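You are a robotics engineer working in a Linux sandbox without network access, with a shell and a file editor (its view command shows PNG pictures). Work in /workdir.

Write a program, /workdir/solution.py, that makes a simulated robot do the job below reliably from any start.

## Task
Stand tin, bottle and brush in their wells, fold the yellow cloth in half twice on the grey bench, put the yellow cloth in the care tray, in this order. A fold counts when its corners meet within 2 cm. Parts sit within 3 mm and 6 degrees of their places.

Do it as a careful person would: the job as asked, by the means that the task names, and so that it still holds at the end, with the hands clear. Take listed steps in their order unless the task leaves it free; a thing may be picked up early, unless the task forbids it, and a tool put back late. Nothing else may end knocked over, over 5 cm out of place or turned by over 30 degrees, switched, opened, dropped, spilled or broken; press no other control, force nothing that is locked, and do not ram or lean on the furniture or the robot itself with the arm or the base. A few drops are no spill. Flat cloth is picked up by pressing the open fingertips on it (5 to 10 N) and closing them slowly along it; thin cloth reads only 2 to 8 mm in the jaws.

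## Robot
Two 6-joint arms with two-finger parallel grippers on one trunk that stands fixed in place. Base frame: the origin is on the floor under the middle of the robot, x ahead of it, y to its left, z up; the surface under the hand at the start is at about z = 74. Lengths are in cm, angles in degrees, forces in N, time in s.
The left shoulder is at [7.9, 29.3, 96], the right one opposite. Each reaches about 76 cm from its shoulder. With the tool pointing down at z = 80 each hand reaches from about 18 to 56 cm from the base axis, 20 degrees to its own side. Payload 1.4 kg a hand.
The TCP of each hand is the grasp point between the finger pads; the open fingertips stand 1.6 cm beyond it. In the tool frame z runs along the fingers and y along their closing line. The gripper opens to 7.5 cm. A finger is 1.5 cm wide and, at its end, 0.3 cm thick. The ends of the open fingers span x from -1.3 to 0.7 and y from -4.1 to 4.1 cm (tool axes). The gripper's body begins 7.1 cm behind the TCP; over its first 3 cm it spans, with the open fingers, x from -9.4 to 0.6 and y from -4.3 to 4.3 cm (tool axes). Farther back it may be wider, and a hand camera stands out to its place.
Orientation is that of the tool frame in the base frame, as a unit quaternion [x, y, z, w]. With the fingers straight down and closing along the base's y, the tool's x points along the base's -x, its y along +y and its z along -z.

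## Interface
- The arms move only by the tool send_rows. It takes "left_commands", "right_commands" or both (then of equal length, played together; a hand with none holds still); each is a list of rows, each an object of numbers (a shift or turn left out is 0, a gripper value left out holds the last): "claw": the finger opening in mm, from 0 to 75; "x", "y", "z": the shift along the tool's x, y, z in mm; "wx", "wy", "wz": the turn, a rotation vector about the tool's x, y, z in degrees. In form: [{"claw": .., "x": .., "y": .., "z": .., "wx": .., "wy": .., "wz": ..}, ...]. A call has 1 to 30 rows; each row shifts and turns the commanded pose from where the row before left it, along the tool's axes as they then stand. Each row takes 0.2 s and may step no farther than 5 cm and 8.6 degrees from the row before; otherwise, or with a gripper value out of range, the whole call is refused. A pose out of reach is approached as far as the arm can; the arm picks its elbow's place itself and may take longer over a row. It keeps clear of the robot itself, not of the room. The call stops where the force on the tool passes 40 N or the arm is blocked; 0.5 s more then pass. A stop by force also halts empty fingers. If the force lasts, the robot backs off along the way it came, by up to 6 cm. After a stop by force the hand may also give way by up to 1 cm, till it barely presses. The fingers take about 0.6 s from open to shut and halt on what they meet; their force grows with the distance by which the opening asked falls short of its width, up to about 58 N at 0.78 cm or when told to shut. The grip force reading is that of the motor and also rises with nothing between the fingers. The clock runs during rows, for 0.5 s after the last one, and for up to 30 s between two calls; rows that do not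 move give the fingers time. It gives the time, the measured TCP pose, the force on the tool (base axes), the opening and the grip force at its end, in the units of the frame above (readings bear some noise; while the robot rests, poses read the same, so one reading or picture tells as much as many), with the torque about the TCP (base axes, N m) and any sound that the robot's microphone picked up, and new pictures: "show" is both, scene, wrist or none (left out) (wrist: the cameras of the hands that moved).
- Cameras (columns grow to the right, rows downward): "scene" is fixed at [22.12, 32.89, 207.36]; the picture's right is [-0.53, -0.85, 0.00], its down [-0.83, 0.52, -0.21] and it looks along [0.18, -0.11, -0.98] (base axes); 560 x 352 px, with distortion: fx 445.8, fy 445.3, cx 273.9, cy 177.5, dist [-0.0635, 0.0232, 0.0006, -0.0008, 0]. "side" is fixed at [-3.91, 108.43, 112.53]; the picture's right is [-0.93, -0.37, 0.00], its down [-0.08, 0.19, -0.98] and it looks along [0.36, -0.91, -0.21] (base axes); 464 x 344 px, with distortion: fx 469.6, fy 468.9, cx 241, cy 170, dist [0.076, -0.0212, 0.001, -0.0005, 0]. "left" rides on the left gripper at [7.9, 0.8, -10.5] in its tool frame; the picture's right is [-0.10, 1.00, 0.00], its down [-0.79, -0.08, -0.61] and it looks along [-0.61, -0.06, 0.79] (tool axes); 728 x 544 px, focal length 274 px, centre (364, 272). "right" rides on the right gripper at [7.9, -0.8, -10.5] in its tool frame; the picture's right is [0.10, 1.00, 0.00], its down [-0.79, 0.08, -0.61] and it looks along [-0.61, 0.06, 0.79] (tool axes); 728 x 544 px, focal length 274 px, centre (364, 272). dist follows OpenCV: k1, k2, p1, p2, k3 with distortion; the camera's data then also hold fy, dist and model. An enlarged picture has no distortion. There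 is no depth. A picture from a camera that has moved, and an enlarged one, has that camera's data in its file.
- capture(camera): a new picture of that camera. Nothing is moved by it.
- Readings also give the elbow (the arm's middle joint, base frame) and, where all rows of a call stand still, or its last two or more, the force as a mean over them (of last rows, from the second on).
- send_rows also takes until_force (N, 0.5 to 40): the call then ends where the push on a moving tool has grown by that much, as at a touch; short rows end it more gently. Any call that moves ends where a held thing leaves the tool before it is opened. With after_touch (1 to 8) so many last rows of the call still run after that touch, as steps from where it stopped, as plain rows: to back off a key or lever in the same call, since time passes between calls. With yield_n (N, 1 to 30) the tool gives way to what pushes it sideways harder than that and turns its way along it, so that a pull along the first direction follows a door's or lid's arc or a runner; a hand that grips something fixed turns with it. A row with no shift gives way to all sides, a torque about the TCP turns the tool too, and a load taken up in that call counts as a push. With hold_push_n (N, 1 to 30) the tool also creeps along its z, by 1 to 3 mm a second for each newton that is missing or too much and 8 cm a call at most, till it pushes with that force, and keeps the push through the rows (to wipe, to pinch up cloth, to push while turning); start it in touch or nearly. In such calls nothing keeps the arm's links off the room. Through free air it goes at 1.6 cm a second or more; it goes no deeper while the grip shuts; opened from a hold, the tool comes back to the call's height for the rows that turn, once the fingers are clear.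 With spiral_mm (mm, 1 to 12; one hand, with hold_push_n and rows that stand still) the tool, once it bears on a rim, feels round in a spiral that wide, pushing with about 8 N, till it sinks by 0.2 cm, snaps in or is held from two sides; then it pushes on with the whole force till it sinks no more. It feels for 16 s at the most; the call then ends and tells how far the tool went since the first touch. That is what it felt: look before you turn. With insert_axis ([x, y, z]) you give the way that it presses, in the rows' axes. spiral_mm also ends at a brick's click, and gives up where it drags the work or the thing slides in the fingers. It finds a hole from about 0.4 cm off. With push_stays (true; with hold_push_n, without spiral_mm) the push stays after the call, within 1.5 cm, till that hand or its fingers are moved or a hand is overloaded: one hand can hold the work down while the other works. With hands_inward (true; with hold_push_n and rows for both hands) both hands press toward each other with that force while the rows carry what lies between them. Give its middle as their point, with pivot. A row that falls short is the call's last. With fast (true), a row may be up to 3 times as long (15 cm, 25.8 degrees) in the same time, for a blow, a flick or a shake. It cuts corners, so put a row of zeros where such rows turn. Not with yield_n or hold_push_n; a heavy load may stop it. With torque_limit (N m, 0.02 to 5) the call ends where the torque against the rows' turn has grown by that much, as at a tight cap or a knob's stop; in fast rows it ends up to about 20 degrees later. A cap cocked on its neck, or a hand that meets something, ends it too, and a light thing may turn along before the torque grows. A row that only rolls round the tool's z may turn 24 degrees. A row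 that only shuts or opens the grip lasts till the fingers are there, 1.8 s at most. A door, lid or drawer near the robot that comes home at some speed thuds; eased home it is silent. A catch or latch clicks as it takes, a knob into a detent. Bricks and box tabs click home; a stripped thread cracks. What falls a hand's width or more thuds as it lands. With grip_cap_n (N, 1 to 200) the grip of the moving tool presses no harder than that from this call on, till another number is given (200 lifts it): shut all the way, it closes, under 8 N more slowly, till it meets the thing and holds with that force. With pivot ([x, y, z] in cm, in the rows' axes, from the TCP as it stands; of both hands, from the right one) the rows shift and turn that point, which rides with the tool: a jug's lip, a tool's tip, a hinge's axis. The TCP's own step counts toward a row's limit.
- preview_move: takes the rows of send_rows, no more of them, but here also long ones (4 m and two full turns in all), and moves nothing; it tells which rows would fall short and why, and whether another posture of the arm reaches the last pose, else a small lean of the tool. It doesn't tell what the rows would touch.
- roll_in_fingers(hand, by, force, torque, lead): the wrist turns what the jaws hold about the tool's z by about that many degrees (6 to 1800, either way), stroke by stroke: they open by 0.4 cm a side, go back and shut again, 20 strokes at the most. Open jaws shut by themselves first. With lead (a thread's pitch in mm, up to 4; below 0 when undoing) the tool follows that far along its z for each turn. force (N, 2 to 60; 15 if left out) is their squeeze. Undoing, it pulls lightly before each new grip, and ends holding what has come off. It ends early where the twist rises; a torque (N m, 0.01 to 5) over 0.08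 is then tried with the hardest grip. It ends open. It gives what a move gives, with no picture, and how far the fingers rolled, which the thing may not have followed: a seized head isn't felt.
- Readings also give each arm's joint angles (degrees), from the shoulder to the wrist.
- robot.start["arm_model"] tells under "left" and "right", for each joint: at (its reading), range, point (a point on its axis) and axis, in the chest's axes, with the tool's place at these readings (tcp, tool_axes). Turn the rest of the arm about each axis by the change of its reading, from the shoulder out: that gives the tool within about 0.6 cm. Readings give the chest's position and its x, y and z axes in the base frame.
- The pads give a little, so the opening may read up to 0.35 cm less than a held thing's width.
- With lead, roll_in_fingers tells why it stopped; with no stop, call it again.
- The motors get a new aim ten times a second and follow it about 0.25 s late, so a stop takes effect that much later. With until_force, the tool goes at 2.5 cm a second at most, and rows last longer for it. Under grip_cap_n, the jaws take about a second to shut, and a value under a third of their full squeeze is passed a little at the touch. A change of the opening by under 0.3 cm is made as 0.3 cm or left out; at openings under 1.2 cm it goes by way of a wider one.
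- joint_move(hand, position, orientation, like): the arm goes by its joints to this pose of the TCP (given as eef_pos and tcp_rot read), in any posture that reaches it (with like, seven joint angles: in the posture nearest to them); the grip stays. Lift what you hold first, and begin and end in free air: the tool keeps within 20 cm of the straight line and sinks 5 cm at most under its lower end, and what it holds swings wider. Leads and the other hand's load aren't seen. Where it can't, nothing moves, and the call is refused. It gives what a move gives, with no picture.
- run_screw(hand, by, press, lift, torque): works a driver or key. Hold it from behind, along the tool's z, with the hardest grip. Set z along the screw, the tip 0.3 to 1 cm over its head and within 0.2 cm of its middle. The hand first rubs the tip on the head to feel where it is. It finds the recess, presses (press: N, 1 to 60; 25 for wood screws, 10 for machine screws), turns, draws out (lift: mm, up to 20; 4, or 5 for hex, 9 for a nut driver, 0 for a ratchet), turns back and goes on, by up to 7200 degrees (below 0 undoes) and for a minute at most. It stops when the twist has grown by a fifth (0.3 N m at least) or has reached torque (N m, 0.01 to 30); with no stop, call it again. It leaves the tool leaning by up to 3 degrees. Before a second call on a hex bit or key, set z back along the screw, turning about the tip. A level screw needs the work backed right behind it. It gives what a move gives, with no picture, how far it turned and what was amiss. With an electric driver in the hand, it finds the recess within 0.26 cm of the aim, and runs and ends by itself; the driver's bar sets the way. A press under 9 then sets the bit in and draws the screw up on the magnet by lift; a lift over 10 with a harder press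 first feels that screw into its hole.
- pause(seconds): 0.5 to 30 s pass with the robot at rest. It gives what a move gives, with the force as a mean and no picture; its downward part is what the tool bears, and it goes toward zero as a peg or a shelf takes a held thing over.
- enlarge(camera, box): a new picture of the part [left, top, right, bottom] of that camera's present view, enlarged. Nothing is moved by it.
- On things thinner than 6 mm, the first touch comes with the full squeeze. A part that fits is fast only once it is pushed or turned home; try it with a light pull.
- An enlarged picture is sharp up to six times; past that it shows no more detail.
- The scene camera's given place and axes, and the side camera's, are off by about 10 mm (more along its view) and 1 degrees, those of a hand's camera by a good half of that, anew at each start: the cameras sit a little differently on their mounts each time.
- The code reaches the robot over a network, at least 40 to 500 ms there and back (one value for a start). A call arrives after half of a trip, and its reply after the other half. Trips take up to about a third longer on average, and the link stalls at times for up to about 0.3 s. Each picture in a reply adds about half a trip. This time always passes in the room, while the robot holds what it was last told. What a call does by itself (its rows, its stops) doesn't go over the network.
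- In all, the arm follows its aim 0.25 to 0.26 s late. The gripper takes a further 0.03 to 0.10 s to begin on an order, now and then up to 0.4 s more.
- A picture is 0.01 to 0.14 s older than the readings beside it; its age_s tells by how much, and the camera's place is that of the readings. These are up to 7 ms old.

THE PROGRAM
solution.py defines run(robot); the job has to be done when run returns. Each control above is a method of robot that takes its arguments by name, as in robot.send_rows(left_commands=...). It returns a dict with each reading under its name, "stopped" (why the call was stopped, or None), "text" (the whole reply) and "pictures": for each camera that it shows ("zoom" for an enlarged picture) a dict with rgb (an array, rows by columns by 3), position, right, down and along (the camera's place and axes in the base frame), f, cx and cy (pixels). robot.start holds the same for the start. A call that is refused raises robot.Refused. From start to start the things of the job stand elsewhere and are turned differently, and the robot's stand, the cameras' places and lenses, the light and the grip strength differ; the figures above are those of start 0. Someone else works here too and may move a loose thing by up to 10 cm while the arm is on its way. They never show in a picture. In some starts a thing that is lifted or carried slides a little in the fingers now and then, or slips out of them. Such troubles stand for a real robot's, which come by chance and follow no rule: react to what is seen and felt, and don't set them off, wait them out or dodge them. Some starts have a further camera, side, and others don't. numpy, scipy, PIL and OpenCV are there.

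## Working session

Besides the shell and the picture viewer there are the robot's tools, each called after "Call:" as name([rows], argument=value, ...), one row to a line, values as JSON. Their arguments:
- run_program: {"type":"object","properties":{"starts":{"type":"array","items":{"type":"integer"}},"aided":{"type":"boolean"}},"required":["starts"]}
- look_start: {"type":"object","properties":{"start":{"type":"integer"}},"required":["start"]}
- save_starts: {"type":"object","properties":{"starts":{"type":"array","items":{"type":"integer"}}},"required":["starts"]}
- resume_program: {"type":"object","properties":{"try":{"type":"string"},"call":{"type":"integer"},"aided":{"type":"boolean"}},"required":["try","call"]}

Start 0 reads:
clock: 0.0
left_eef_pos: [35.39, 17.67, 95.64]
left_tcp_rot: [0.004, 1.0, 0.004, 0.004]
left_ft_force: [-0.8, 0.2, -0.9]
left_ft_torque: [-0.03, -0.01, 0.0]
left_grip_width: 7.49
left_gripper_force: 0.0
left_joint angles: [20.3, 19.1, 0.0, 87.5, 73.1, 90.6, 19.9]
left_elbow: [16.01, 26.29, 120.91]
right_eef_pos: [35.05, -17.39, 95.72]
right_tcp_rot: [-0.002, 1.0, 0.002, -0.01]
right_ft_force: [0.0, -0.5, 0.1]
right_ft_torque: [0.04, -0.05, -0.02]
right_grip_width: 7.49
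right_gripper_force: 0.1
right_joint angles: [20.5, 19.8, 0.0, 86.7, 74.5, 89.4, 20.2]
right_elbow: [16.21, -26.19, 120.8]
chest position: [0.01, -0.01, 96.01]
chest axes: [[1.0, -0.0004, 0.0], [0.0004, 1.0, 0.0], [0.0, 0.0, 1.0]]
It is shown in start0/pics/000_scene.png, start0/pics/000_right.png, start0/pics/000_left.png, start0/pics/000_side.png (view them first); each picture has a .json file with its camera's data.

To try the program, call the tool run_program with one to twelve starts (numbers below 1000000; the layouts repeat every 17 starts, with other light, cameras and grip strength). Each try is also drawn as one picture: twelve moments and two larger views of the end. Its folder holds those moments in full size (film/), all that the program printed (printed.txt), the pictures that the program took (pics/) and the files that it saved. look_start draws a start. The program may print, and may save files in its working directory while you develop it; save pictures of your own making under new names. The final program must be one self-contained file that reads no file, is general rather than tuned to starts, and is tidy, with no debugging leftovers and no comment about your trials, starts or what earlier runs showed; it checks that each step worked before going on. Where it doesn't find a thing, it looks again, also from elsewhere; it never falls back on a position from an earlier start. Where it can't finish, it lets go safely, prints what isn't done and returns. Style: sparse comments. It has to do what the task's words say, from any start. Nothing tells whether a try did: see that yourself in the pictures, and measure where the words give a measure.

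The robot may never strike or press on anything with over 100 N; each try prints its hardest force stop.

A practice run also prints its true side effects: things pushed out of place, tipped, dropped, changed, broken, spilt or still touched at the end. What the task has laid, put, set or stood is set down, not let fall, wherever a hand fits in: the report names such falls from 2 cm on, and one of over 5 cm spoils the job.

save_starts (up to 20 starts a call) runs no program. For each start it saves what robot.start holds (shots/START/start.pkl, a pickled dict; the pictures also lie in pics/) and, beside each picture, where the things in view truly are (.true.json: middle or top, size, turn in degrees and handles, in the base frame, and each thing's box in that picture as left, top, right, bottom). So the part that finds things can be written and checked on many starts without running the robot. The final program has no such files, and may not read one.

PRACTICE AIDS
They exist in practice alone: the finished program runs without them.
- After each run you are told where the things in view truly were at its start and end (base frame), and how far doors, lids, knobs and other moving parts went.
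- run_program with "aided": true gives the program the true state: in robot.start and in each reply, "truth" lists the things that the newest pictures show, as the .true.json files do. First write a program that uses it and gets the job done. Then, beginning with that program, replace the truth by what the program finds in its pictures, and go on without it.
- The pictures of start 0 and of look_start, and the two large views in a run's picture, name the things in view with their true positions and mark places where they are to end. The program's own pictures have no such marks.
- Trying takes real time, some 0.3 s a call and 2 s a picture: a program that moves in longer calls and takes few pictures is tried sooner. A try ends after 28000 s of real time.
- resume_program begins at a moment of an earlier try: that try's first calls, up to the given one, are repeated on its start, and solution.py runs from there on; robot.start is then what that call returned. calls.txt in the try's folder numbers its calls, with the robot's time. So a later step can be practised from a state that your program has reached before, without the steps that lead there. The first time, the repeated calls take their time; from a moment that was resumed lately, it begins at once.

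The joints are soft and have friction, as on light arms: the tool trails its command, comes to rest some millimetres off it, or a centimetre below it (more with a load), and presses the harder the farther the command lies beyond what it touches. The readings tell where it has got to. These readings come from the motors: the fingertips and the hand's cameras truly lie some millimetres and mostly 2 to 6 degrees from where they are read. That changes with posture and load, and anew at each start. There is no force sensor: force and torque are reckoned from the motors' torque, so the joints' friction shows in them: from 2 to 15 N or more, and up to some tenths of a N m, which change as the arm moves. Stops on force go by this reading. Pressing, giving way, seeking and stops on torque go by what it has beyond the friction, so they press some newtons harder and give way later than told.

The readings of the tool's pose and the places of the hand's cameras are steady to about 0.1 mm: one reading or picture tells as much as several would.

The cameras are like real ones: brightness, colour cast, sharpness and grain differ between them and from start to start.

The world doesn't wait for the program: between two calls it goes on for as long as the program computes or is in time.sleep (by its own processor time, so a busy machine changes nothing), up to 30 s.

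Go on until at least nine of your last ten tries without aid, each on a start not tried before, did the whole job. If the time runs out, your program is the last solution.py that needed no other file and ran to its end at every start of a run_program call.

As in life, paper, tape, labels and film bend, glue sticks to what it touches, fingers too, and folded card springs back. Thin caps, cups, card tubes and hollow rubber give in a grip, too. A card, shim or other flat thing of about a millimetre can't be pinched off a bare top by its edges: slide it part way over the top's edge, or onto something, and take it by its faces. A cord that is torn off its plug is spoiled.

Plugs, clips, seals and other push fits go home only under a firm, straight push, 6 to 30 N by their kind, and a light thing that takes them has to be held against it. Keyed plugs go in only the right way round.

```bash
cd /workdir; ls -laR . | head -50; for f in start0/pics/*.json; do echo $f; cat $f; echo; done; nproc; free -g; python3 -c "import sys, cv2, numpy, scipy; print(sys.version, cv2.__version__, numpy.__version__, scipy.__version__)"
```

```text
.:
total 16
drwxr-xr-x  4 agent agent 4096 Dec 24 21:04 .
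drwxr-xr-x 22 root  root  4096 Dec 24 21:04 ..
drwxr-xr-x  2 agent agent 4096 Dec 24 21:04 pics
drwxr-xr-x  3 agent agent 4096 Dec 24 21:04 start0

./pics:
total 8
drwxr-xr-x 2 agent agent 4096 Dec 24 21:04 .
drwxr-xr-x 4 agent agent 4096 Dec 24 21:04 ..

./start0:
total 12
drwxr-xr-x 3 agent agent 4096 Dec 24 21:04 .
drwxr-xr-x 4 agent agent 4096 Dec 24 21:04 ..
drwxr-xr-x 2 agent agent 4096 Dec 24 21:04 pics

./start0/pics:
total 1380
drwxr-xr-x 2 agent agent   4096 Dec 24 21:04 .
drwxr-xr-x 3 agent agent   4096 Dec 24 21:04 ..
-rw-r--r-- 1 agent agent    197 Jan  1  1970 000_left.json
-rw-r--r-- 1 agent agent 523374 Jan  1  1970 000_left.png
-rw-r--r-- 1 agent agent    195 Jan  1  1970 000_right.json
-rw-r--r-- 1 agent agent 405605 Jan  1  1970 000_right.png
-rw-r--r-- 1 agent agent    276 Jan  1  1970 000_scene.json
-rw-r--r-- 1 agent agent 259109 Jan  1  1970 000_scene.png
-rw-r--r-- 1 agent agent    275 Jan  1  1970 000_side.json
-rw-r--r-- 1 agent agent 191455 Jan  1  1970 000_side.png
start0/pics/000_left.json
{"position": [27.41, 18.46, 106.09], "right": [0.1061, 0.9943, 0.0082], "down": [0.7809, -0.0885, 0.6183], "along": [0.6155, -0.0592, -0.7859], "f": 274.0, "cx": 364.0, "cy": 272.0, "age_s": 0.136}
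start0/pics/000_right.json
{"position": [27.32, -18.29, 106.37], "right": [-0.1024, 0.9947, 0.0061], "down": [0.798, 0.0785, 0.5974], "along": [0.5938, 0.066, -0.8019], "f": 274.0, "cx": 364.0, "cy": 272.0, "age_s": 0.125}
start0/pics/000_scene.json
{"position": [22.12, 32.89, 207.36], "right": [-0.5292, -0.8485, 0.0], "down": [-0.8287, 0.5169, -0.2148], "along": [0.1823, -0.1137, -0.9767], "f": 445.8, "cx": 273.9, "cy": 177.5, "fy": 445.3, "dist": [-0.0635, 0.0232, 0.0006, -0.0008, 0], "model": "radial", "age_s": 0.128}
start0/pics/000_side.json
{"position": [-3.91, 108.43, 112.53], "right": [-0.9294, -0.3692, 0.0], "down": [-0.0765, 0.1926, -0.9783], "along": [0.3612, -0.9092, -0.2072], "f": 469.6, "cx": 241.0, "cy": 170.0, "fy": 468.9, "dist": [0.076, -0.0212, 0.001, -0.0005, 0], "model": "radial", "age_s": 0.113}
2
               total        used        free      shared  buff/cache   available
Mem:               3           0           3           0           0           3
Swap:              0           0           0
3.13.15 (main, Aug  5 2026, 12:25:43) [GCC 15.3.0] 4.12.0 2.3.5 1.16.1
```

View /workdir/start0/pics/000_scene.png

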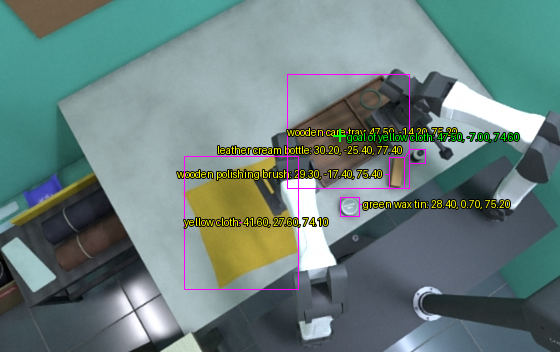

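View /workdir/start0/pics/000_right.png

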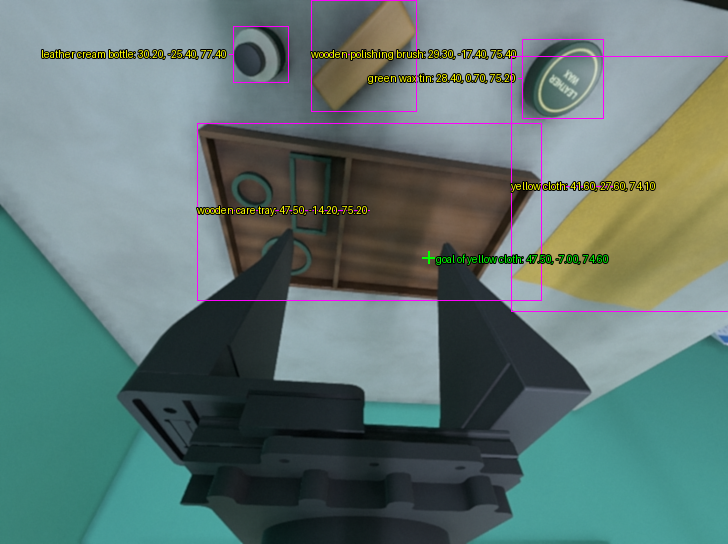

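View /workdir/start0/pics/000_left.png

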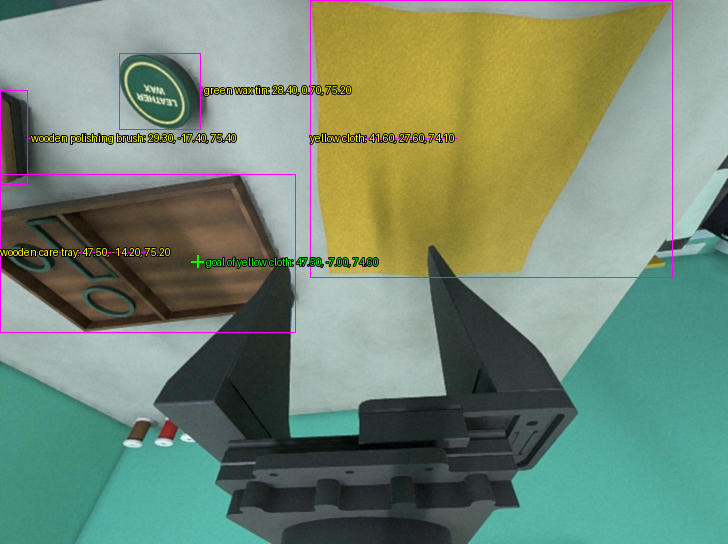

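View /workdir/start0/pics/000_side.png

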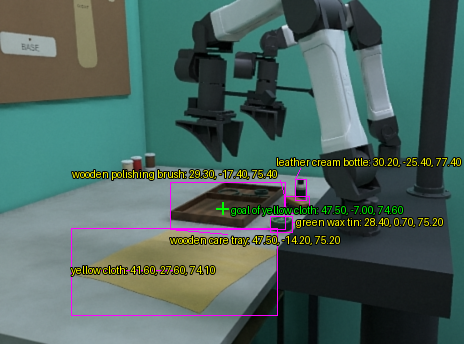

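Call:
save_starts(starts=[0,1,2,3,4,5,6,7,8,9,10,11,12,13,14,15,16])

```text
shots/0: start.pkl, pics/000_scene.true.json, pics/000_right.true.json, pics/000_left.true.json, pics/000_side.true.json
shots/1: start.pkl, pics/000_scene.true.json, pics/000_right.true.json, pics/000_left.true.json, pics/000_side.true.json
shots/2: start.pkl, pics/000_scene.true.json, pics/000_right.true.json, pics/000_left.true.json, pics/000_side.true.json
shots/3: start.pkl, pics/000_scene.true.json, pics/000_right.true.json, pics/000_left.true.json, pics/000_side.true.json
shots/4: start.pkl, pics/000_scene.true.json, pics/000_right.true.json, pics/000_left.true.json, pics/000_side.true.json
shots/5: start.pkl, pics/000_scene.true.json, pics/000_right.true.json, pics/000_left.true.json, pics/000_side.true.json
shots/6: start.pkl, pics/000_scene.true.json, pics/000_right.true.json, pics/000_left.true.json, pics/000_side.true.json
shots/7: start.pkl, pics/000_scene.true.json, pics/000_right.true.json, pics/000_left.true.json, pics/000_side.true.json
shots/8: start.pkl, pics/000_scene.true.json, pics/000_right.true.json, pics/000_left.true.json, pics/000_side.true.json
shots/9: start.pkl, pics/000_scene.true.json, pics/000_right.true.json, pics/000_left.true.json, pics/000_side.true.json
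shots/10: start.pkl, pics/000_scene.true.json, pics/000_right.true.json, pics/000_left.true.json, pics/000_side.true.json
shots/11: start.pkl, pics/000_scene.true.json, pics/000_right.true.json, pics/000_left.true.json, pics/000_side.true.json
shots/12: start.pkl, pics/000_scene.true.json, pics/000_right.true.json, pics/000_left.true.json, pics/000_side.true.json
shots/13: start.pkl, pics/000_scene.true.json, pics/000_right.true.json, pics/000_left.true.json, pics/000_side.true.json
shots/14: start.pkl, pics/000_scene.true.json, pics/000_right.true.json, pics/000_left.true.json, pics/000_side.true.json
shots/15: start.pkl, pics/000_scene.true.json, pics/000_right.true.json, pics/000_left.true.json, pics/000_side.true.json
shots/16: start.pkl, pics/000_scene.true.json, pics/000_right.true.json, pics/000_left.true.json, pics/000_side.true.json
```

```bash
cd /workdir; ls shots/0 shots/0/pics; cat shots/0/pics/000_scene.true.json; echo; python3 -c "
import pickle
s=pickle.load(open('shots/0/start.pkl','rb'))
for k,v in s.items():
    if k=='pictures':
        for c,p in v.items(): print(c,{a:(b if a!='rgb' else b.shape) for a,b in p.items()})
    else: print(k,':',v)
"
```

```text
shots/0:
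pics
start.pkl

shots/0/pics:
000_left.json
000_left.png
000_left.true.json
000_right.json
000_right.png
000_right.true.json
000_scene.json
000_scene.png
000_scene.true.json
000_side.json
000_side.png
000_side.true.json
{"time_s": 0.0, "things": [{"name": "green wax tin", "centre": [28.4, 0.7, 75.2], "size": [5.6, 5.6, 2.4], "yaw": -108.0, "tilt": 0, "foot_top_z": [74.0, 76.4], "box": [340, 197, 359, 216]}, {"name": "wooden polishing brush", "centre": [29.3, -17.4, 75.4], "size": [3.2, 9.0, 2.8], "yaw": 47.0, "tilt": 0, "foot_top_z": [74.0, 76.8], "box": [389, 157, 404, 188]}, {"name": "leather cream bottle", "centre": [30.2, -25.4, 77.4], "size": [3.2, 3.2, 6.8], "yaw": -87.0, "tilt": 0, "foot_top_z": [74.0, 80.8], "box": [409, 149, 425, 163]}, {"name": "yellow cloth", "centre": [41.6, 27.6, 74.1], "corners": [[53.9, 10.4, 74.1], [58.4, 40.3, 74.1], [28.5, 45.5, 74.1], [23.9, 15.6, 74.1]], "top_z": 74.2, "own_corners": [[28.5, 45.5, 74.1], [23.9, 15.6, 74.1], [53.9, 10.4, 74.1], [58.4, 40.3, 74.1]], "lies_open": 1.0, "box": [184, 156, 298, 289]}, {"name": "grey bench", "top": [63.8, 0.3, 74.0], "size": [118.0, 81.5], "yaw": -90.0}, {"name": "care tray", "top": [47.5, -7.0, 74.6], "size": [20.0, 19.4], "yaw": -90.0}, {"name": "wooden care tray", "centre": [47.5, -14.2, 75.2], "size": [36.0, 21.0, 2.4], "yaw": -90.0, "tilt": 0, "foot_top_z": [74.0, 76.4], "box": [287, 74, 409, 188]}]}
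stopped : None
text : clock: 0.0
left_eef_pos: [35.39, 17.67, 95.64]
left_tcp_rot: [0.004, 1.0, 0.004, 0.004]
left_ft_force: [-0.8, 0.2, -0.9]
left_ft_torque: [-0.03, -0.01, 0.0]
left_grip_width: 7.49
left_gripper_force: 0.0
left_joint angles: [20.3, 19.1, 0.0, 87.5, 73.1, 90.6, 19.9]
left_elbow: [16.01, 26.29, 120.91]
right_eef_pos: [35.05, -17.39, 95.72]
right_tcp_rot: [-0.002, 1.0, 0.002, -0.01]
right_ft_force: [0.0, -0.5, 0.1]
right_ft_torque: [0.04, -0.05, -0.02]
right_grip_width: 7.49
right_gripper_force: 0.1
right_joint angles: [20.5, 19.8, 0.0, 86.7, 74.5, 89.4, 20.2]
right_elbow: [16.21, -26.19, 120.8]
chest position: [0.01, -0.01, 96.01]
chest axes: [[1.0, -0.0004, 0.0], [0.0004, 1.0, 0.0], [0.0, 0.0, 1.0]]
clock : 0.0
left_eef_pos : [35.39, 17.67, 95.64]
left_tcp_rot : [0.004, 1.0, 0.004, 0.004]
left_ft_force : [-0.8, 0.2, -0.9]
left_ft_torque : [-0.03, -0.01, 0.0]
left_grip_width : 7.49
left_gripper_force : 0.0
left_joint angles : [20.3, 19.1, 0.0, 87.5, 73.1, 90.6, 19.9]
left_elbow : [16.01, 26.29, 120.91]
right_eef_pos : [35.05, -17.39, 95.72]
right_tcp_rot : [-0.002, 1.0, 0.002, -0.01]
right_ft_force : [0.0, -0.5, 0.1]
right_ft_torque : [0.04, -0.05, -0.02]
right_grip_width : 7.49
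right_gripper_force : 0.1
right_joint angles : [20.5, 19.8, 0.0, 86.7, 74.5, 89.4, 20.2]
right_elbow : [16.21, -26.19, 120.8]
chest position : [0.01, -0.01, 96.01]
chest axes : [[1.0, -0.0004, 0.0], [0.0004, 1.0, 0.0], [0.0, 0.0, 1.0]]
scene {'position': array([ 22.12,  32.89, 207.36]), 'right': array([-0.5292, -0.8485,  0.    ]), 'down': array([-0.8287,  0.5169, -0.2148]), 'along': array([ 0.1823, -0.1137, -0.9767]), 'f': 445.8, 'cx': 273.9, 'cy': 177.5, 'fy': 445.3, 'dist': array([-0.0635,  0.0232,  0.0006, -0.0008,  0.    ]), 'model': 'radial', 'age_s': 0.128, 'rgb': (352, 560, 3)}
right {'position': array([ 27.32, -18.29, 106.37]), 'right': array([-0.1024,  0.9947,  0.0061]), 'down': array([0.798 , 0.0785, 0.5974]), 'along': array([ 0.5938,  0.066 , -0.8019]), 'f': 274.0, 'cx': 364.0, 'cy': 272.0, 'age_s': 0.125, 'rgb': (544, 728, 3)}
left {'position': array([ 27.41,  18.46, 106.09]), 'right': array([0.1061, 0.9943, 0.0082]), 'down': array([ 0.7809, -0.0885,  0.6183]), 'along': array([ 0.6155, -0.0592, -0.7859]), 'f': 274.0, 'cx': 364.0, 'cy': 272.0, 'age_s': 0.136, 'rgb': (544, 728, 3)}
side {'position': array([ -3.91, 108.43, 112.53]), 'right': array([-0.9294, -0.3692,  0.    ]), 'down': array([-0.0765,  0.1926, -0.9783]), 'along': array([ 0.3612, -0.9092, -0.2072]), 'f': 469.6, 'cx': 241.0, 'cy': 170.0, 'fy': 468.9, 'dist': array([ 0.076 , -0.0212,  0.001 , -0.0005,  0.    ]), 'model': 'radial', 'age_s': 0.113, 'rgb': (344, 464, 3)}
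arm_model : {'left': {'at': [20.33, 19.1, 0.0, 87.48, 73.09, 90.56, 19.85], 'range': [[-148.0, 173.0], [-88.0, 118.0], [0.0, 0.0], [2.0, 175.0], [-88.0, 88.0], [2.0, 178.0], [-118.0, 118.0]], 'point': [[6.0, 30.0, -4.09], [7.87, 29.3, 0.0], [7.87, 29.3, 0.0], [15.98, 26.3, 24.95], [39.6, 17.55, 23.71], [43.34, 16.16, 16.33], [39.67, 17.56, 12.78]], 'axis': [[0.0, 0.0, -1.0], [0.3475, 0.9377, 0.0], [0.0, 0.0, 0.0], [0.3475, 0.9377, 0.0], [0.3475, 0.9377, 0.0], [0.9377, -0.3475, 0.0058], [-0.0089, -0.0072, 0.9999]], 'slides': [False, False, False, False, False, False, False], 'tcp': [35.39, 17.69, -0.36], 'tool_axes': [[-0.9999, 0.0084, -0.0088], [0.0084, 0.9999, 0.0073], [0.0089, 0.0072, -0.9999]]}, 'right': {'at': [20.46, 19.8, 0.0, 86.66, 74.46, 89.42, 20.16], 'range': [[-148.0, 173.0], [-88.0, 118.0], [0.0, 0.0], [2.0, 175.0], [-88.0, 88.0], [2.0, 178.0], [-118.0, 118.0]], 'point': [[6.0, -30.0, -4.09], [7.87, -29.3, 0.0], [7.87, -29.3, 0.0], [16.25, -26.17, 24.84], [39.86, -17.36, 23.65], [43.45, -16.03, 16.19], [39.68, -17.39, 12.72]], 'axis': [[0.0, 0.0, 1.0], [-0.3496, 0.9369, 0.0], [0.0, 0.0, 0.0], [-0.3496, 0.9369, 0.0], [-0.3496, 0.9369, 0.0], [-0.9368, -0.3496, 0.016], [-0.0185, 0.004, -0.9998]], 'slides': [False, False, False, False, False, False, False], 'tcp': [35.04, -17.36, -0.29], 'tool_axes': [[-0.9998, -0.0052, 0.0185], [-0.0052, 1.0, 0.004], [-0.0185, 0.004, -0.9998]]}}
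```

```bash
cd /workdir; python3 -c "
import json,pickle
for i in range(17):
    print('==',i)
    seen={}
    for c in ['scene','left','right','side']:
        try: t=json.load(open(f'shots/{i}/pics/000_{c}.true.json'))
        except: continue
        for th in t['things']: seen[th['name']]=th
    for n,th in seen.items():
        print('  ',n,{k:v for k,v in th.items() if k not in('name','box','own_corners','tilt','lies_open')})
    s=pickle.load(open(f'shots/{i}/start.pkl','rb'))
    print('  ',s['left_eef_pos'],s['right_eef_pos'],s['chest position'],s['pictures']['scene']['position'],s['pictures']['scene']['f'], s['pictures']['left']['f'])
"
python3 -c "
from PIL import Image
for c,(w,h),n in [('scene',(560,352),3),('left',(546,408),3),('right',(546,408),3)]:
  for part in range(2):
    idx=list(range(17))[part*9:part*9+9]
    im=Image.new('RGB',(w*n,h*3))
    for k,i in enumerate(idx):
        im.paste(Image.open(f'shots/{i}/pics/000_{c}.png').resize((w,h)),((k%n)*w,(k//n)*h))
    im.save(f'm_{c}{part}.png')
"
```

```text
== 0
   green wax tin {'centre': [28.4, 0.7, 75.2], 'size': [5.6, 5.6, 2.4], 'yaw': -108.0, 'foot_top_z': [74.0, 76.4]}
   wooden polishing brush {'centre': [29.3, -17.4, 75.4], 'size': [3.2, 9.0, 2.8], 'yaw': 47.0, 'foot_top_z': [74.0, 76.8]}
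   leather cream bottle {'centre': [30.2, -25.4, 77.4], 'size': [3.2, 3.2, 6.8], 'yaw': -87.0, 'foot_top_z': [74.0, 80.8]}
   yellow cloth {'centre': [41.6, 27.6, 74.1], 'corners': [[53.9, 10.4, 74.1], [58.4, 40.3, 74.1], [28.5, 45.5, 74.1], [23.9, 15.6, 74.1]], 'top_z': 74.2}
   grey bench {'top': [63.8, 0.3, 74.0], 'size': [118.0, 81.5], 'yaw': -90.0}
   care tray {'top': [47.5, -7.0, 74.6], 'size': [20.0, 19.4], 'yaw': -90.0}
   wooden care tray {'centre': [47.5, -14.2, 75.2], 'size': [36.0, 21.0, 2.4], 'yaw': -90.0, 'foot_top_z': [74.0, 76.4]}
   [35.39, 17.67, 95.64] [35.05, -17.39, 95.72] [0.01, -0.01, 96.01] [ 22.12  32.89 207.36] 445.8 274.0
== 1
   green wax tin {'centre': [38.7, -9.0, 75.2], 'size': [5.6, 5.6, 2.4], 'yaw': -86.0, 'foot_top_z': [74.0, 76.4]}
   wooden polishing brush {'centre': [40.3, -30.0, 75.4], 'size': [3.2, 9.0, 2.8], 'yaw': 2.0, 'foot_top_z': [74.0, 76.8]}
   leather cream bottle {'centre': [38.3, -39.3, 77.4], 'size': [3.2, 3.2, 6.8], 'yaw': -66.0, 'foot_top_z': [74.0, 80.8]}
   yellow cloth {'centre': [53.2, 15.3, 74.1], 'corners': [[37.8, 0.5, 74.1], [68.2, 0.4, 74.1], [67.6, 30.7, 74.1], [37.3, 30.7, 74.1]], 'top_z': 74.2}
   grey bench {'top': [73.7, -9.7, 74.0], 'size': [118.0, 81.5], 'yaw': -90.0}
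   care tray {'top': [57.5, -17.0, 74.6], 'size': [20.0, 19.4], 'yaw': -90.0}
   wooden care tray {'centre': [57.5, -24.2, 75.2], 'size': [36.0, 21.0, 2.4], 'yaw': -90.0, 'foot_top_z': [74.0, 76.4]}
   [26.97, 4.15, 95.7] [36.02, -25.67, 95.52] [0.02, -0.0, 96.0] [101.45 -41.83 204.99] 406.7 274.0
== 2
   green wax tin {'centre': [35.9, -5.9, 75.2], 'size': [5.6, 5.6, 2.4], 'yaw': -87.0, 'foot_top_z': [74.0, 76.4]}
   wooden polishing brush {'centre': [34.9, -18.1, 75.4], 'size': [3.2, 9.0, 2.8], 'yaw': 150.0, 'foot_top_z': [74.0, 76.8]}
   leather cream bottle {'centre': [33.8, -34.1, 77.4], 'size': [3.2, 3.2, 6.8], 'yaw': -108.0, 'foot_top_z': [74.0, 80.8]}
   yellow cloth {'centre': [53.1, 21.5, 74.1], 'corners': [[67.3, 5.8, 74.1], [68.4, 36.1, 74.1], [38.0, 37.8, 74.1], [36.9, 7.5, 74.1]], 'top_z': 74.2}
   grey bench {'top': [68.7, -4.7, 74.0], 'size': [118.0, 81.5], 'yaw': -90.0}
   care tray {'top': [52.5, -12.0, 74.6], 'size': [20.0, 19.4], 'yaw': -90.0}
   wooden care tray {'centre': [52.5, -19.2, 75.2], 'size': [36.0, 21.0, 2.4], 'yaw': -90.0, 'foot_top_z': [74.0, 76.4]}
   [31.24, 11.14, 95.58] [30.13, -13.95, 100.08] [0.03, 0.03, 96.0] [ 88.26 -32.14 208.73] 417.5 274.0
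== 3
   green wax tin {'centre': [37.1, -15.5, 75.2], 'size': [5.6, 5.6, 2.4], 'yaw': -101.0, 'foot_top_z': [74.0, 76.4]}
   wooden polishing brush {'centre': [39.1, -28.6, 75.4], 'size': [3.2, 9.0, 2.8], 'yaw': -126.0, 'foot_top_z': [74.0, 76.8]}
   leather cream bottle {'centre': [42.6, -36.1, 77.4], 'size': [3.2, 3.2, 6.8], 'yaw': -73.0, 'foot_top_z': [74.0, 80.8]}
   yellow cloth {'centre': [54.0, 18.8, 74.1], 'corners': [[39.7, 2.9, 74.1], [70.0, 5.0, 74.1], [67.3, 35.2, 74.1], [37.0, 33.1, 74.1]], 'top_z': 74.2}
   grey bench {'top': [73.7, -9.7, 74.0], 'size': [118.0, 81.5], 'yaw': -90.0}
   care tray {'top': [57.5, -17.0, 74.6], 'size': [20.0, 19.4], 'yaw': -90.0}
   wooden care tray {'centre': [57.5, -24.2, 75.2], 'size': [36.0, 21.0, 2.4], 'yaw': -90.0, 'foot_top_z': [74.0, 76.4]}
   [26.34, 6.59, 99.14] [34.04, -19.6, 95.48] [0.02, 0.01, 95.98] [ 74.02   0.25 214.64] 274.5 274.0
== 4
   green wax tin {'centre': [39.8, -11.7, 75.2], 'size': [5.6, 5.6, 2.4], 'yaw': -80.0, 'foot_top_z': [74.0, 76.4]}
   wooden polishing brush {'centre': [40.3, -25.4, 75.4], 'size': [3.2, 9.0, 2.8], 'yaw': -136.0, 'foot_top_z': [74.0, 76.8]}
   leather cream bottle {'centre': [42.4, -36.7, 77.4], 'size': [3.2, 3.2, 6.8], 'yaw': -73.0, 'foot_top_z': [74.0, 80.8]}
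   yellow cloth {'centre': [53.2, 19.4, 74.1], 'corners': [[37.6, 4.8, 74.1], [67.9, 4.3, 74.1], [67.9, 34.5, 74.1], [37.5, 35.1, 74.1]], 'top_z': 74.2}
   grey bench {'top': [73.7, -9.7, 74.0], 'size': [118.0, 81.5], 'yaw': -90.0}
   care tray {'top': [57.5, -17.0, 74.6], 'size': [20.0, 19.4], 'yaw': -90.0}
   wooden care tray {'centre': [57.5, -24.2, 75.2], 'size': [36.0, 21.0, 2.4], 'yaw': -90.0, 'foot_top_z': [74.0, 76.4]}
   [26.81, 5.52, 95.58] [33.89, -27.39, 95.54] [-0.0, 0.01, 95.99] [ 99.12 -30.21 208.43] 402.6 274.0
== 5
   green wax tin {'centre': [39.3, -16.3, 75.2], 'size': [5.6, 5.6, 2.4], 'yaw': -105.0, 'foot_top_z': [74.0, 76.4]}
   wooden polishing brush {'centre': [40.0, -29.9, 75.4], 'size': [3.2, 9.0, 2.8], 'yaw': 47.0, 'foot_top_z': [74.0, 76.8]}
   leather cream bottle {'centre': [40.9, -39.4, 77.4], 'size': [3.2, 3.2, 6.8], 'yaw': -84.0, 'foot_top_z': [74.0, 80.8]}
   yellow cloth {'centre': [54.2, 11.4, 74.1], 'corners': [[38.6, -3.2, 74.1], [69.0, -3.7, 74.1], [68.9, 26.6, 74.1], [38.5, 27.0, 74.1]], 'top_z': 74.2}
   grey bench {'top': [73.7, -9.7, 74.0], 'size': [118.0, 81.5], 'yaw': -90.0}
   care tray {'top': [57.5, -17.0, 74.6], 'size': [20.0, 19.4], 'yaw': -90.0}
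   [27.11, 3.2, 95.75] [22.0, -50.57, 95.55] [0.02, -0.01, 96.01] [ 30.08 -39.2  207.21] 248.8 274.0
== 6
   green wax tin {'centre': [35.3, -5.2, 75.2], 'size': [5.6, 5.6, 2.4], 'yaw': -113.0, 'foot_top_z': [74.0, 76.4]}
   wooden polishing brush {'centre': [34.1, -18.5, 75.4], 'size': [3.2, 9.0, 2.8], 'yaw': -114.0, 'foot_top_z': [74.0, 76.8]}
   leather cream bottle {'centre': [36.0, -28.0, 77.4], 'size': [3.2, 3.2, 6.8], 'yaw': -86.0, 'foot_top_z': [74.0, 80.8]}
   yellow cloth {'centre': [53.0, 25.0, 74.1], 'corners': [[42.0, 6.7, 74.1], [71.3, 14.5, 74.1], [63.0, 43.6, 74.1], [33.6, 35.8, 74.1]], 'top_z': 74.2}
   grey bench {'top': [68.8, 0.3, 74.0], 'size': [118.0, 81.5], 'yaw': -90.0}
   care tray {'top': [52.5, -7.0, 74.6], 'size': [20.0, 19.4], 'yaw': -90.0}
   wooden care tray {'centre': [52.5, -14.2, 75.2], 'size': [36.0, 21.0, 2.4], 'yaw': -90.0, 'foot_top_z': [74.0, 76.4]}
   [30.21, 14.07, 95.48] [30.32, -13.29, 95.51] [-0.01, 0.02, 96.0] [ 76.18 -20.42 212.6 ] 445.3 274.0
== 7
   green wax tin {'centre': [39.6, -16.5, 75.2], 'size': [5.6, 5.6, 2.4], 'yaw': -90.0, 'foot_top_z': [74.0, 76.4]}
   wooden polishing brush {'centre': [39.1, -28.1, 75.4], 'size': [3.2, 9.0, 2.8], 'yaw': 129.0, 'foot_top_z': [74.0, 76.8]}
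   leather cream bottle {'centre': [39.2, -36.9, 77.4], 'size': [3.2, 3.2, 6.8], 'yaw': -101.0, 'foot_top_z': [74.0, 80.8]}
   yellow cloth {'centre': [55.9, 14.1, 74.1], 'corners': [[44.4, -3.9, 74.1], [74.0, 3.2, 74.1], [66.4, 32.5, 74.1], [36.8, 25.4, 74.1]], 'top_z': 74.2}
   grey bench {'top': [73.7, -9.7, 74.0], 'size': [118.0, 81.5], 'yaw': -90.0}
   care tray {'top': [57.5, -17.0, 74.6], 'size': [20.0, 19.4], 'yaw': -90.0}
   [32.27, 9.24, 95.51] [22.3, -50.37, 99.02] [-0.0, -0.0, 95.99] [ 43.72 -10.32 213.92] 273.1 274.0
== 8
   green wax tin {'centre': [38.9, -13.2, 75.2], 'size': [5.6, 5.6, 2.4], 'yaw': -73.0, 'foot_top_z': [74.0, 76.4]}
   wooden polishing brush {'centre': [37.7, -28.7, 75.4], 'size': [3.2, 9.0, 2.8], 'yaw': -7.0, 'foot_top_z': [74.0, 76.8]}
   leather cream bottle {'centre': [41.9, -38.1, 77.4], 'size': [3.2, 3.2, 6.8], 'yaw': -104.0, 'foot_top_z': [74.0, 80.8]}
   yellow cloth {'centre': [50.4, 15.3, 74.1], 'corners': [[36.2, -0.6, 74.1], [66.5, 1.6, 74.1], [63.7, 31.7, 74.1], [33.3, 29.5, 74.1]], 'top_z': 74.2}
   grey bench {'top': [73.7, -9.7, 74.0], 'size': [118.0, 81.5], 'yaw': -90.0}
   care tray {'top': [57.5, -17.0, 74.6], 'size': [20.0, 19.4], 'yaw': -90.0}
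   wooden care tray {'centre': [57.5, -24.2, 75.2], 'size': [36.0, 21.0, 2.4], 'yaw': -90.0, 'foot_top_z': [74.0, 76.4]}
   [27.05, 3.19, 95.76] [32.8, -27.83, 99.98] [0.01, 0.02, 95.99] [ 71.58 -52.67 207.5 ] 383.8 274.0
== 9
   green wax tin {'centre': [27.8, -16.7, 75.2], 'size': [5.6, 5.6, 2.4], 'yaw': -108.0, 'foot_top_z': [74.0, 76.4]}
   wooden polishing brush {'centre': [30.3, -30.4, 75.4], 'size': [3.2, 9.0, 2.8], 'yaw': 147.0, 'foot_top_z': [74.0, 76.8]}
   leather cream bottle {'centre': [28.3, -40.7, 77.4], 'size': [3.2, 3.2, 6.8], 'yaw': -88.0, 'foot_top_z': [74.0, 80.8]}
   yellow cloth {'centre': [46.8, 11.5, 74.1], 'corners': [[58.5, -6.1, 74.1], [64.0, 23.6, 74.1], [34.3, 29.8, 74.1], [28.7, 0.1, 74.1]], 'top_z': 74.2}
   grey bench {'top': [63.7, -14.7, 74.0], 'size': [118.0, 81.5], 'yaw': -90.0}
   care tray {'top': [47.5, -22.0, 74.6], 'size': [20.0, 19.4], 'yaw': -90.0}
   wooden care tray {'centre': [47.5, -29.2, 75.2], 'size': [36.0, 21.0, 2.4], 'yaw': -90.0, 'foot_top_z': [74.0, 76.4]}
   [27.26, 1.29, 95.83] [31.68, -30.69, 101.44] [-0.0, -0.02, 96.0] [ 87.28  86.39 154.03] 298.1 274.0
== 10
   green wax tin {'centre': [32.2, -11.1, 75.2], 'size': [5.6, 5.6, 2.4], 'yaw': -94.0, 'foot_top_z': [74.0, 76.4]}
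   wooden polishing brush {'centre': [33.9, -24.1, 75.4], 'size': [3.2, 9.0, 2.8], 'yaw': 65.0, 'foot_top_z': [74.0, 76.8]}
   leather cream bottle {'centre': [33.9, -32.2, 77.4], 'size': [3.2, 3.2, 6.8], 'yaw': -118.0, 'foot_top_z': [74.0, 80.8]}
   yellow cloth {'centre': [47.7, 21.5, 74.1], 'corners': [[56.7, 2.4, 74.1], [66.6, 31.0, 74.1], [38.1, 41.4, 74.1], [28.2, 12.8, 74.1]], 'top_z': 74.2}
   grey bench {'top': [68.7, -4.7, 74.0], 'size': [118.0, 81.5], 'yaw': -90.0}
   care tray {'top': [52.5, -12.0, 74.6], 'size': [20.0, 19.4], 'yaw': -90.0}
   wooden care tray {'centre': [52.5, -19.2, 75.2], 'size': [36.0, 21.0, 2.4], 'yaw': -90.0, 'foot_top_z': [74.0, 76.4]}
   [31.28, 11.07, 95.58] [32.66, -22.05, 98.72] [0.0, -0.01, 96.0] [ 81.17 -25.59 211.64] 425.9 274.0
== 11
   green wax tin {'centre': [40.8, -14.8, 75.2], 'size': [5.6, 5.6, 2.4], 'yaw': -110.0, 'foot_top_z': [74.0, 76.4]}
   wooden polishing brush {'centre': [39.9, -28.7, 75.4], 'size': [3.2, 9.0, 2.8], 'yaw': -38.0, 'foot_top_z': [74.0, 76.8]}
   leather cream bottle {'centre': [39.5, -38.2, 77.4], 'size': [3.2, 3.2, 6.8], 'yaw': -64.0, 'foot_top_z': [74.0, 80.8]}
   yellow cloth {'centre': [56.2, 13.7, 74.1], 'corners': [[41.4, -1.7, 74.1], [71.8, -0.5, 74.1], [70.0, 29.7, 74.1], [39.7, 28.5, 74.1]], 'top_z': 74.2}
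   grey bench {'top': [73.7, -9.7, 74.0], 'size': [118.0, 81.5], 'yaw': -90.0}
   care tray {'top': [57.5, -17.0, 74.6], 'size': [20.0, 19.4], 'yaw': -90.0}
   wooden care tray {'centre': [57.5, -24.2, 75.2], 'size': [36.0, 21.0, 2.4], 'yaw': -90.0, 'foot_top_z': [74.0, 76.4]}
   [26.03, 7.26, 100.4] [33.34, -21.02, 95.48] [-0.0, -0.0, 96.0] [ 81.61  29.2  207.78] 236.4 274.0
== 12
   green wax tin {'centre': [28.6, -11.1, 75.2], 'size': [5.6, 5.6, 2.4], 'yaw': -91.0, 'foot_top_z': [74.0, 76.4]}
   wooden polishing brush {'centre': [27.0, -20.4, 75.4], 'size': [3.2, 9.0, 2.8], 'yaw': -164.0, 'foot_top_z': [74.0, 76.8]}
   leather cream bottle {'centre': [27.4, -34.0, 77.4], 'size': [3.2, 3.2, 6.8], 'yaw': -68.0, 'foot_top_z': [74.0, 80.8]}
   yellow cloth {'centre': [40.5, 13.2, 74.1], 'corners': [[25.0, -1.5, 74.1], [55.3, -1.8, 74.1], [55.1, 28.5, 74.1], [24.7, 28.8, 74.1]], 'top_z': 74.2}
   grey bench {'top': [63.7, -9.7, 74.0], 'size': [118.0, 81.5], 'yaw': -90.0}
   care tray {'top': [47.5, -17.0, 74.6], 'size': [20.0, 19.4], 'yaw': -90.0}
   wooden care tray {'centre': [47.5, -24.2, 75.2], 'size': [36.0, 21.0, 2.4], 'yaw': -90.0, 'foot_top_z': [74.0, 76.4]}
   [26.59, 4.88, 95.79] [32.36, -22.38, 95.52] [0.01, 0.02, 96.01] [ 16.94  23.85 205.14] 444.9 274.0
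== 13
   green wax tin {'centre': [22.8, -9.5, 75.2], 'size': [5.6, 5.6, 2.4], 'yaw': -77.0, 'foot_top_z': [74.0, 76.4]}
   wooden polishing brush {'centre': [25.7, -21.7, 75.4], 'size': [3.2, 9.0, 2.8], 'yaw': -22.0, 'foot_top_z': [74.0, 76.8]}
   leather cream bottle {'centre': [27.9, -33.0, 77.4], 'size': [3.2, 3.2, 6.8], 'yaw': -72.0, 'foot_top_z': [74.0, 80.8]}
   yellow cloth {'centre': [41.5, 23.7, 74.1], 'corners': [[49.3, 4.1, 74.1], [60.9, 31.9, 74.1], [33.1, 44.2, 74.1], [21.5, 16.2, 74.1]], 'top_z': 74.2}
   grey bench {'top': [58.7, -4.7, 74.0], 'size': [118.0, 81.5], 'yaw': -90.0}
   care tray {'top': [42.5, -12.0, 74.6], 'size': [20.0, 19.4], 'yaw': -90.0}
   wooden care tray {'centre': [42.5, -19.2, 75.2], 'size': [36.0, 21.0, 2.4], 'yaw': -90.0, 'foot_top_z': [74.0, 76.4]}
   [32.23, 7.7, 95.71] [32.67, -22.12, 95.54] [0.0, -0.0, 96.0] [ 17.6   29.32 206.85] 448.4 274.0
== 14
   green wax tin {'centre': [34.4, -5.9, 75.2], 'size': [5.6, 5.6, 2.4], 'yaw': -117.0, 'foot_top_z': [74.0, 76.4]}
   wooden polishing brush {'centre': [36.1, -17.8, 75.4], 'size': [3.2, 9.0, 2.8], 'yaw': -19.0, 'foot_top_z': [74.0, 76.8]}
   leather cream bottle {'centre': [37.7, -32.2, 77.4], 'size': [3.2, 3.2, 6.8], 'yaw': -96.0, 'foot_top_z': [74.0, 80.8]}
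   yellow cloth {'centre': [48.2, 19.6, 74.1], 'corners': [[33.3, 4.3, 74.1], [63.7, 5.2, 74.1], [62.1, 35.5, 74.1], [31.8, 34.5, 74.1]], 'top_z': 74.2}
   grey bench {'top': [68.7, -4.7, 74.0], 'size': [118.0, 81.5], 'yaw': -90.0}
   care tray {'top': [52.5, -12.0, 74.6], 'size': [20.0, 19.4], 'yaw': -90.0}
   wooden care tray {'centre': [52.5, -19.2, 75.2], 'size': [36.0, 21.0, 2.4], 'yaw': -90.0, 'foot_top_z': [74.0, 76.4]}
   [26.68, 6.0, 95.69] [33.16, -21.22, 95.57] [0.0, -0.02, 96.01] [ 94.32 -38.74 205.22] 413.5 274.0
== 15
   green wax tin {'centre': [32.6, -10.8, 75.2], 'size': [5.6, 5.6, 2.4], 'yaw': -93.0, 'foot_top_z': [74.0, 76.4]}
   wooden polishing brush {'centre': [34.5, -19.2, 75.4], 'size': [3.2, 9.0, 2.8], 'yaw': -69.0, 'foot_top_z': [74.0, 76.8]}
   leather cream bottle {'centre': [37.6, -32.3, 77.4], 'size': [3.2, 3.2, 6.8], 'yaw': -64.0, 'foot_top_z': [74.0, 80.8]}
   yellow cloth {'centre': [47.9, 20.5, 74.1], 'corners': [[60.9, 3.9, 74.1], [64.1, 34.0, 74.1], [33.9, 37.7, 74.1], [30.8, 7.7, 74.1]], 'top_z': 74.2}
   grey bench {'top': [68.7, -4.7, 74.0], 'size': [118.0, 81.5], 'yaw': -90.0}
   care tray {'top': [52.5, -12.0, 74.6], 'size': [20.0, 19.4], 'yaw': -90.0}
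   wooden care tray {'centre': [52.5, -19.2, 75.2], 'size': [36.0, 21.0, 2.4], 'yaw': -90.0, 'foot_top_z': [74.0, 76.4]}
   [25.89, 8.85, 98.99] [33.05, -21.45, 99.18] [-0.0, 0.02, 96.02] [ 43.95 -11.   214.67] 281.4 274.0
== 16
   green wax tin {'centre': [40.1, -14.1, 75.2], 'size': [5.6, 5.6, 2.4], 'yaw': -82.0, 'foot_top_z': [74.0, 76.4]}
   wooden polishing brush {'centre': [39.8, -29.2, 75.4], 'size': [3.2, 9.0, 2.8], 'yaw': -110.0, 'foot_top_z': [74.0, 76.8]}
   leather cream bottle {'centre': [41.8, -39.3, 77.4], 'size': [3.2, 3.2, 6.8], 'yaw': -67.0, 'foot_top_z': [74.0, 80.8]}
   yellow cloth {'centre': [57.4, 11.6, 74.1], 'corners': [[41.7, -2.9, 74.1], [72.0, -3.6, 74.1], [72.2, 26.6, 74.1], [41.8, 27.4, 74.1]], 'top_z': 74.2}
   grey bench {'top': [73.7, -14.7, 74.0], 'size': [118.0, 81.5], 'yaw': -90.0}
   care tray {'top': [57.5, -22.0, 74.6], 'size': [20.0, 19.4], 'yaw': -90.0}
   wooden care tray {'centre': [57.5, -29.2, 75.2], 'size': [36.0, 21.0, 2.4], 'yaw': -90.0, 'foot_top_z': [74.0, 76.4]}
   [26.94, 1.62, 95.71] [27.96, -27.75, 102.7] [0.02, -0.0, 96.02] [ 65.94  -5.6  215.03] 408.6 274.0
```

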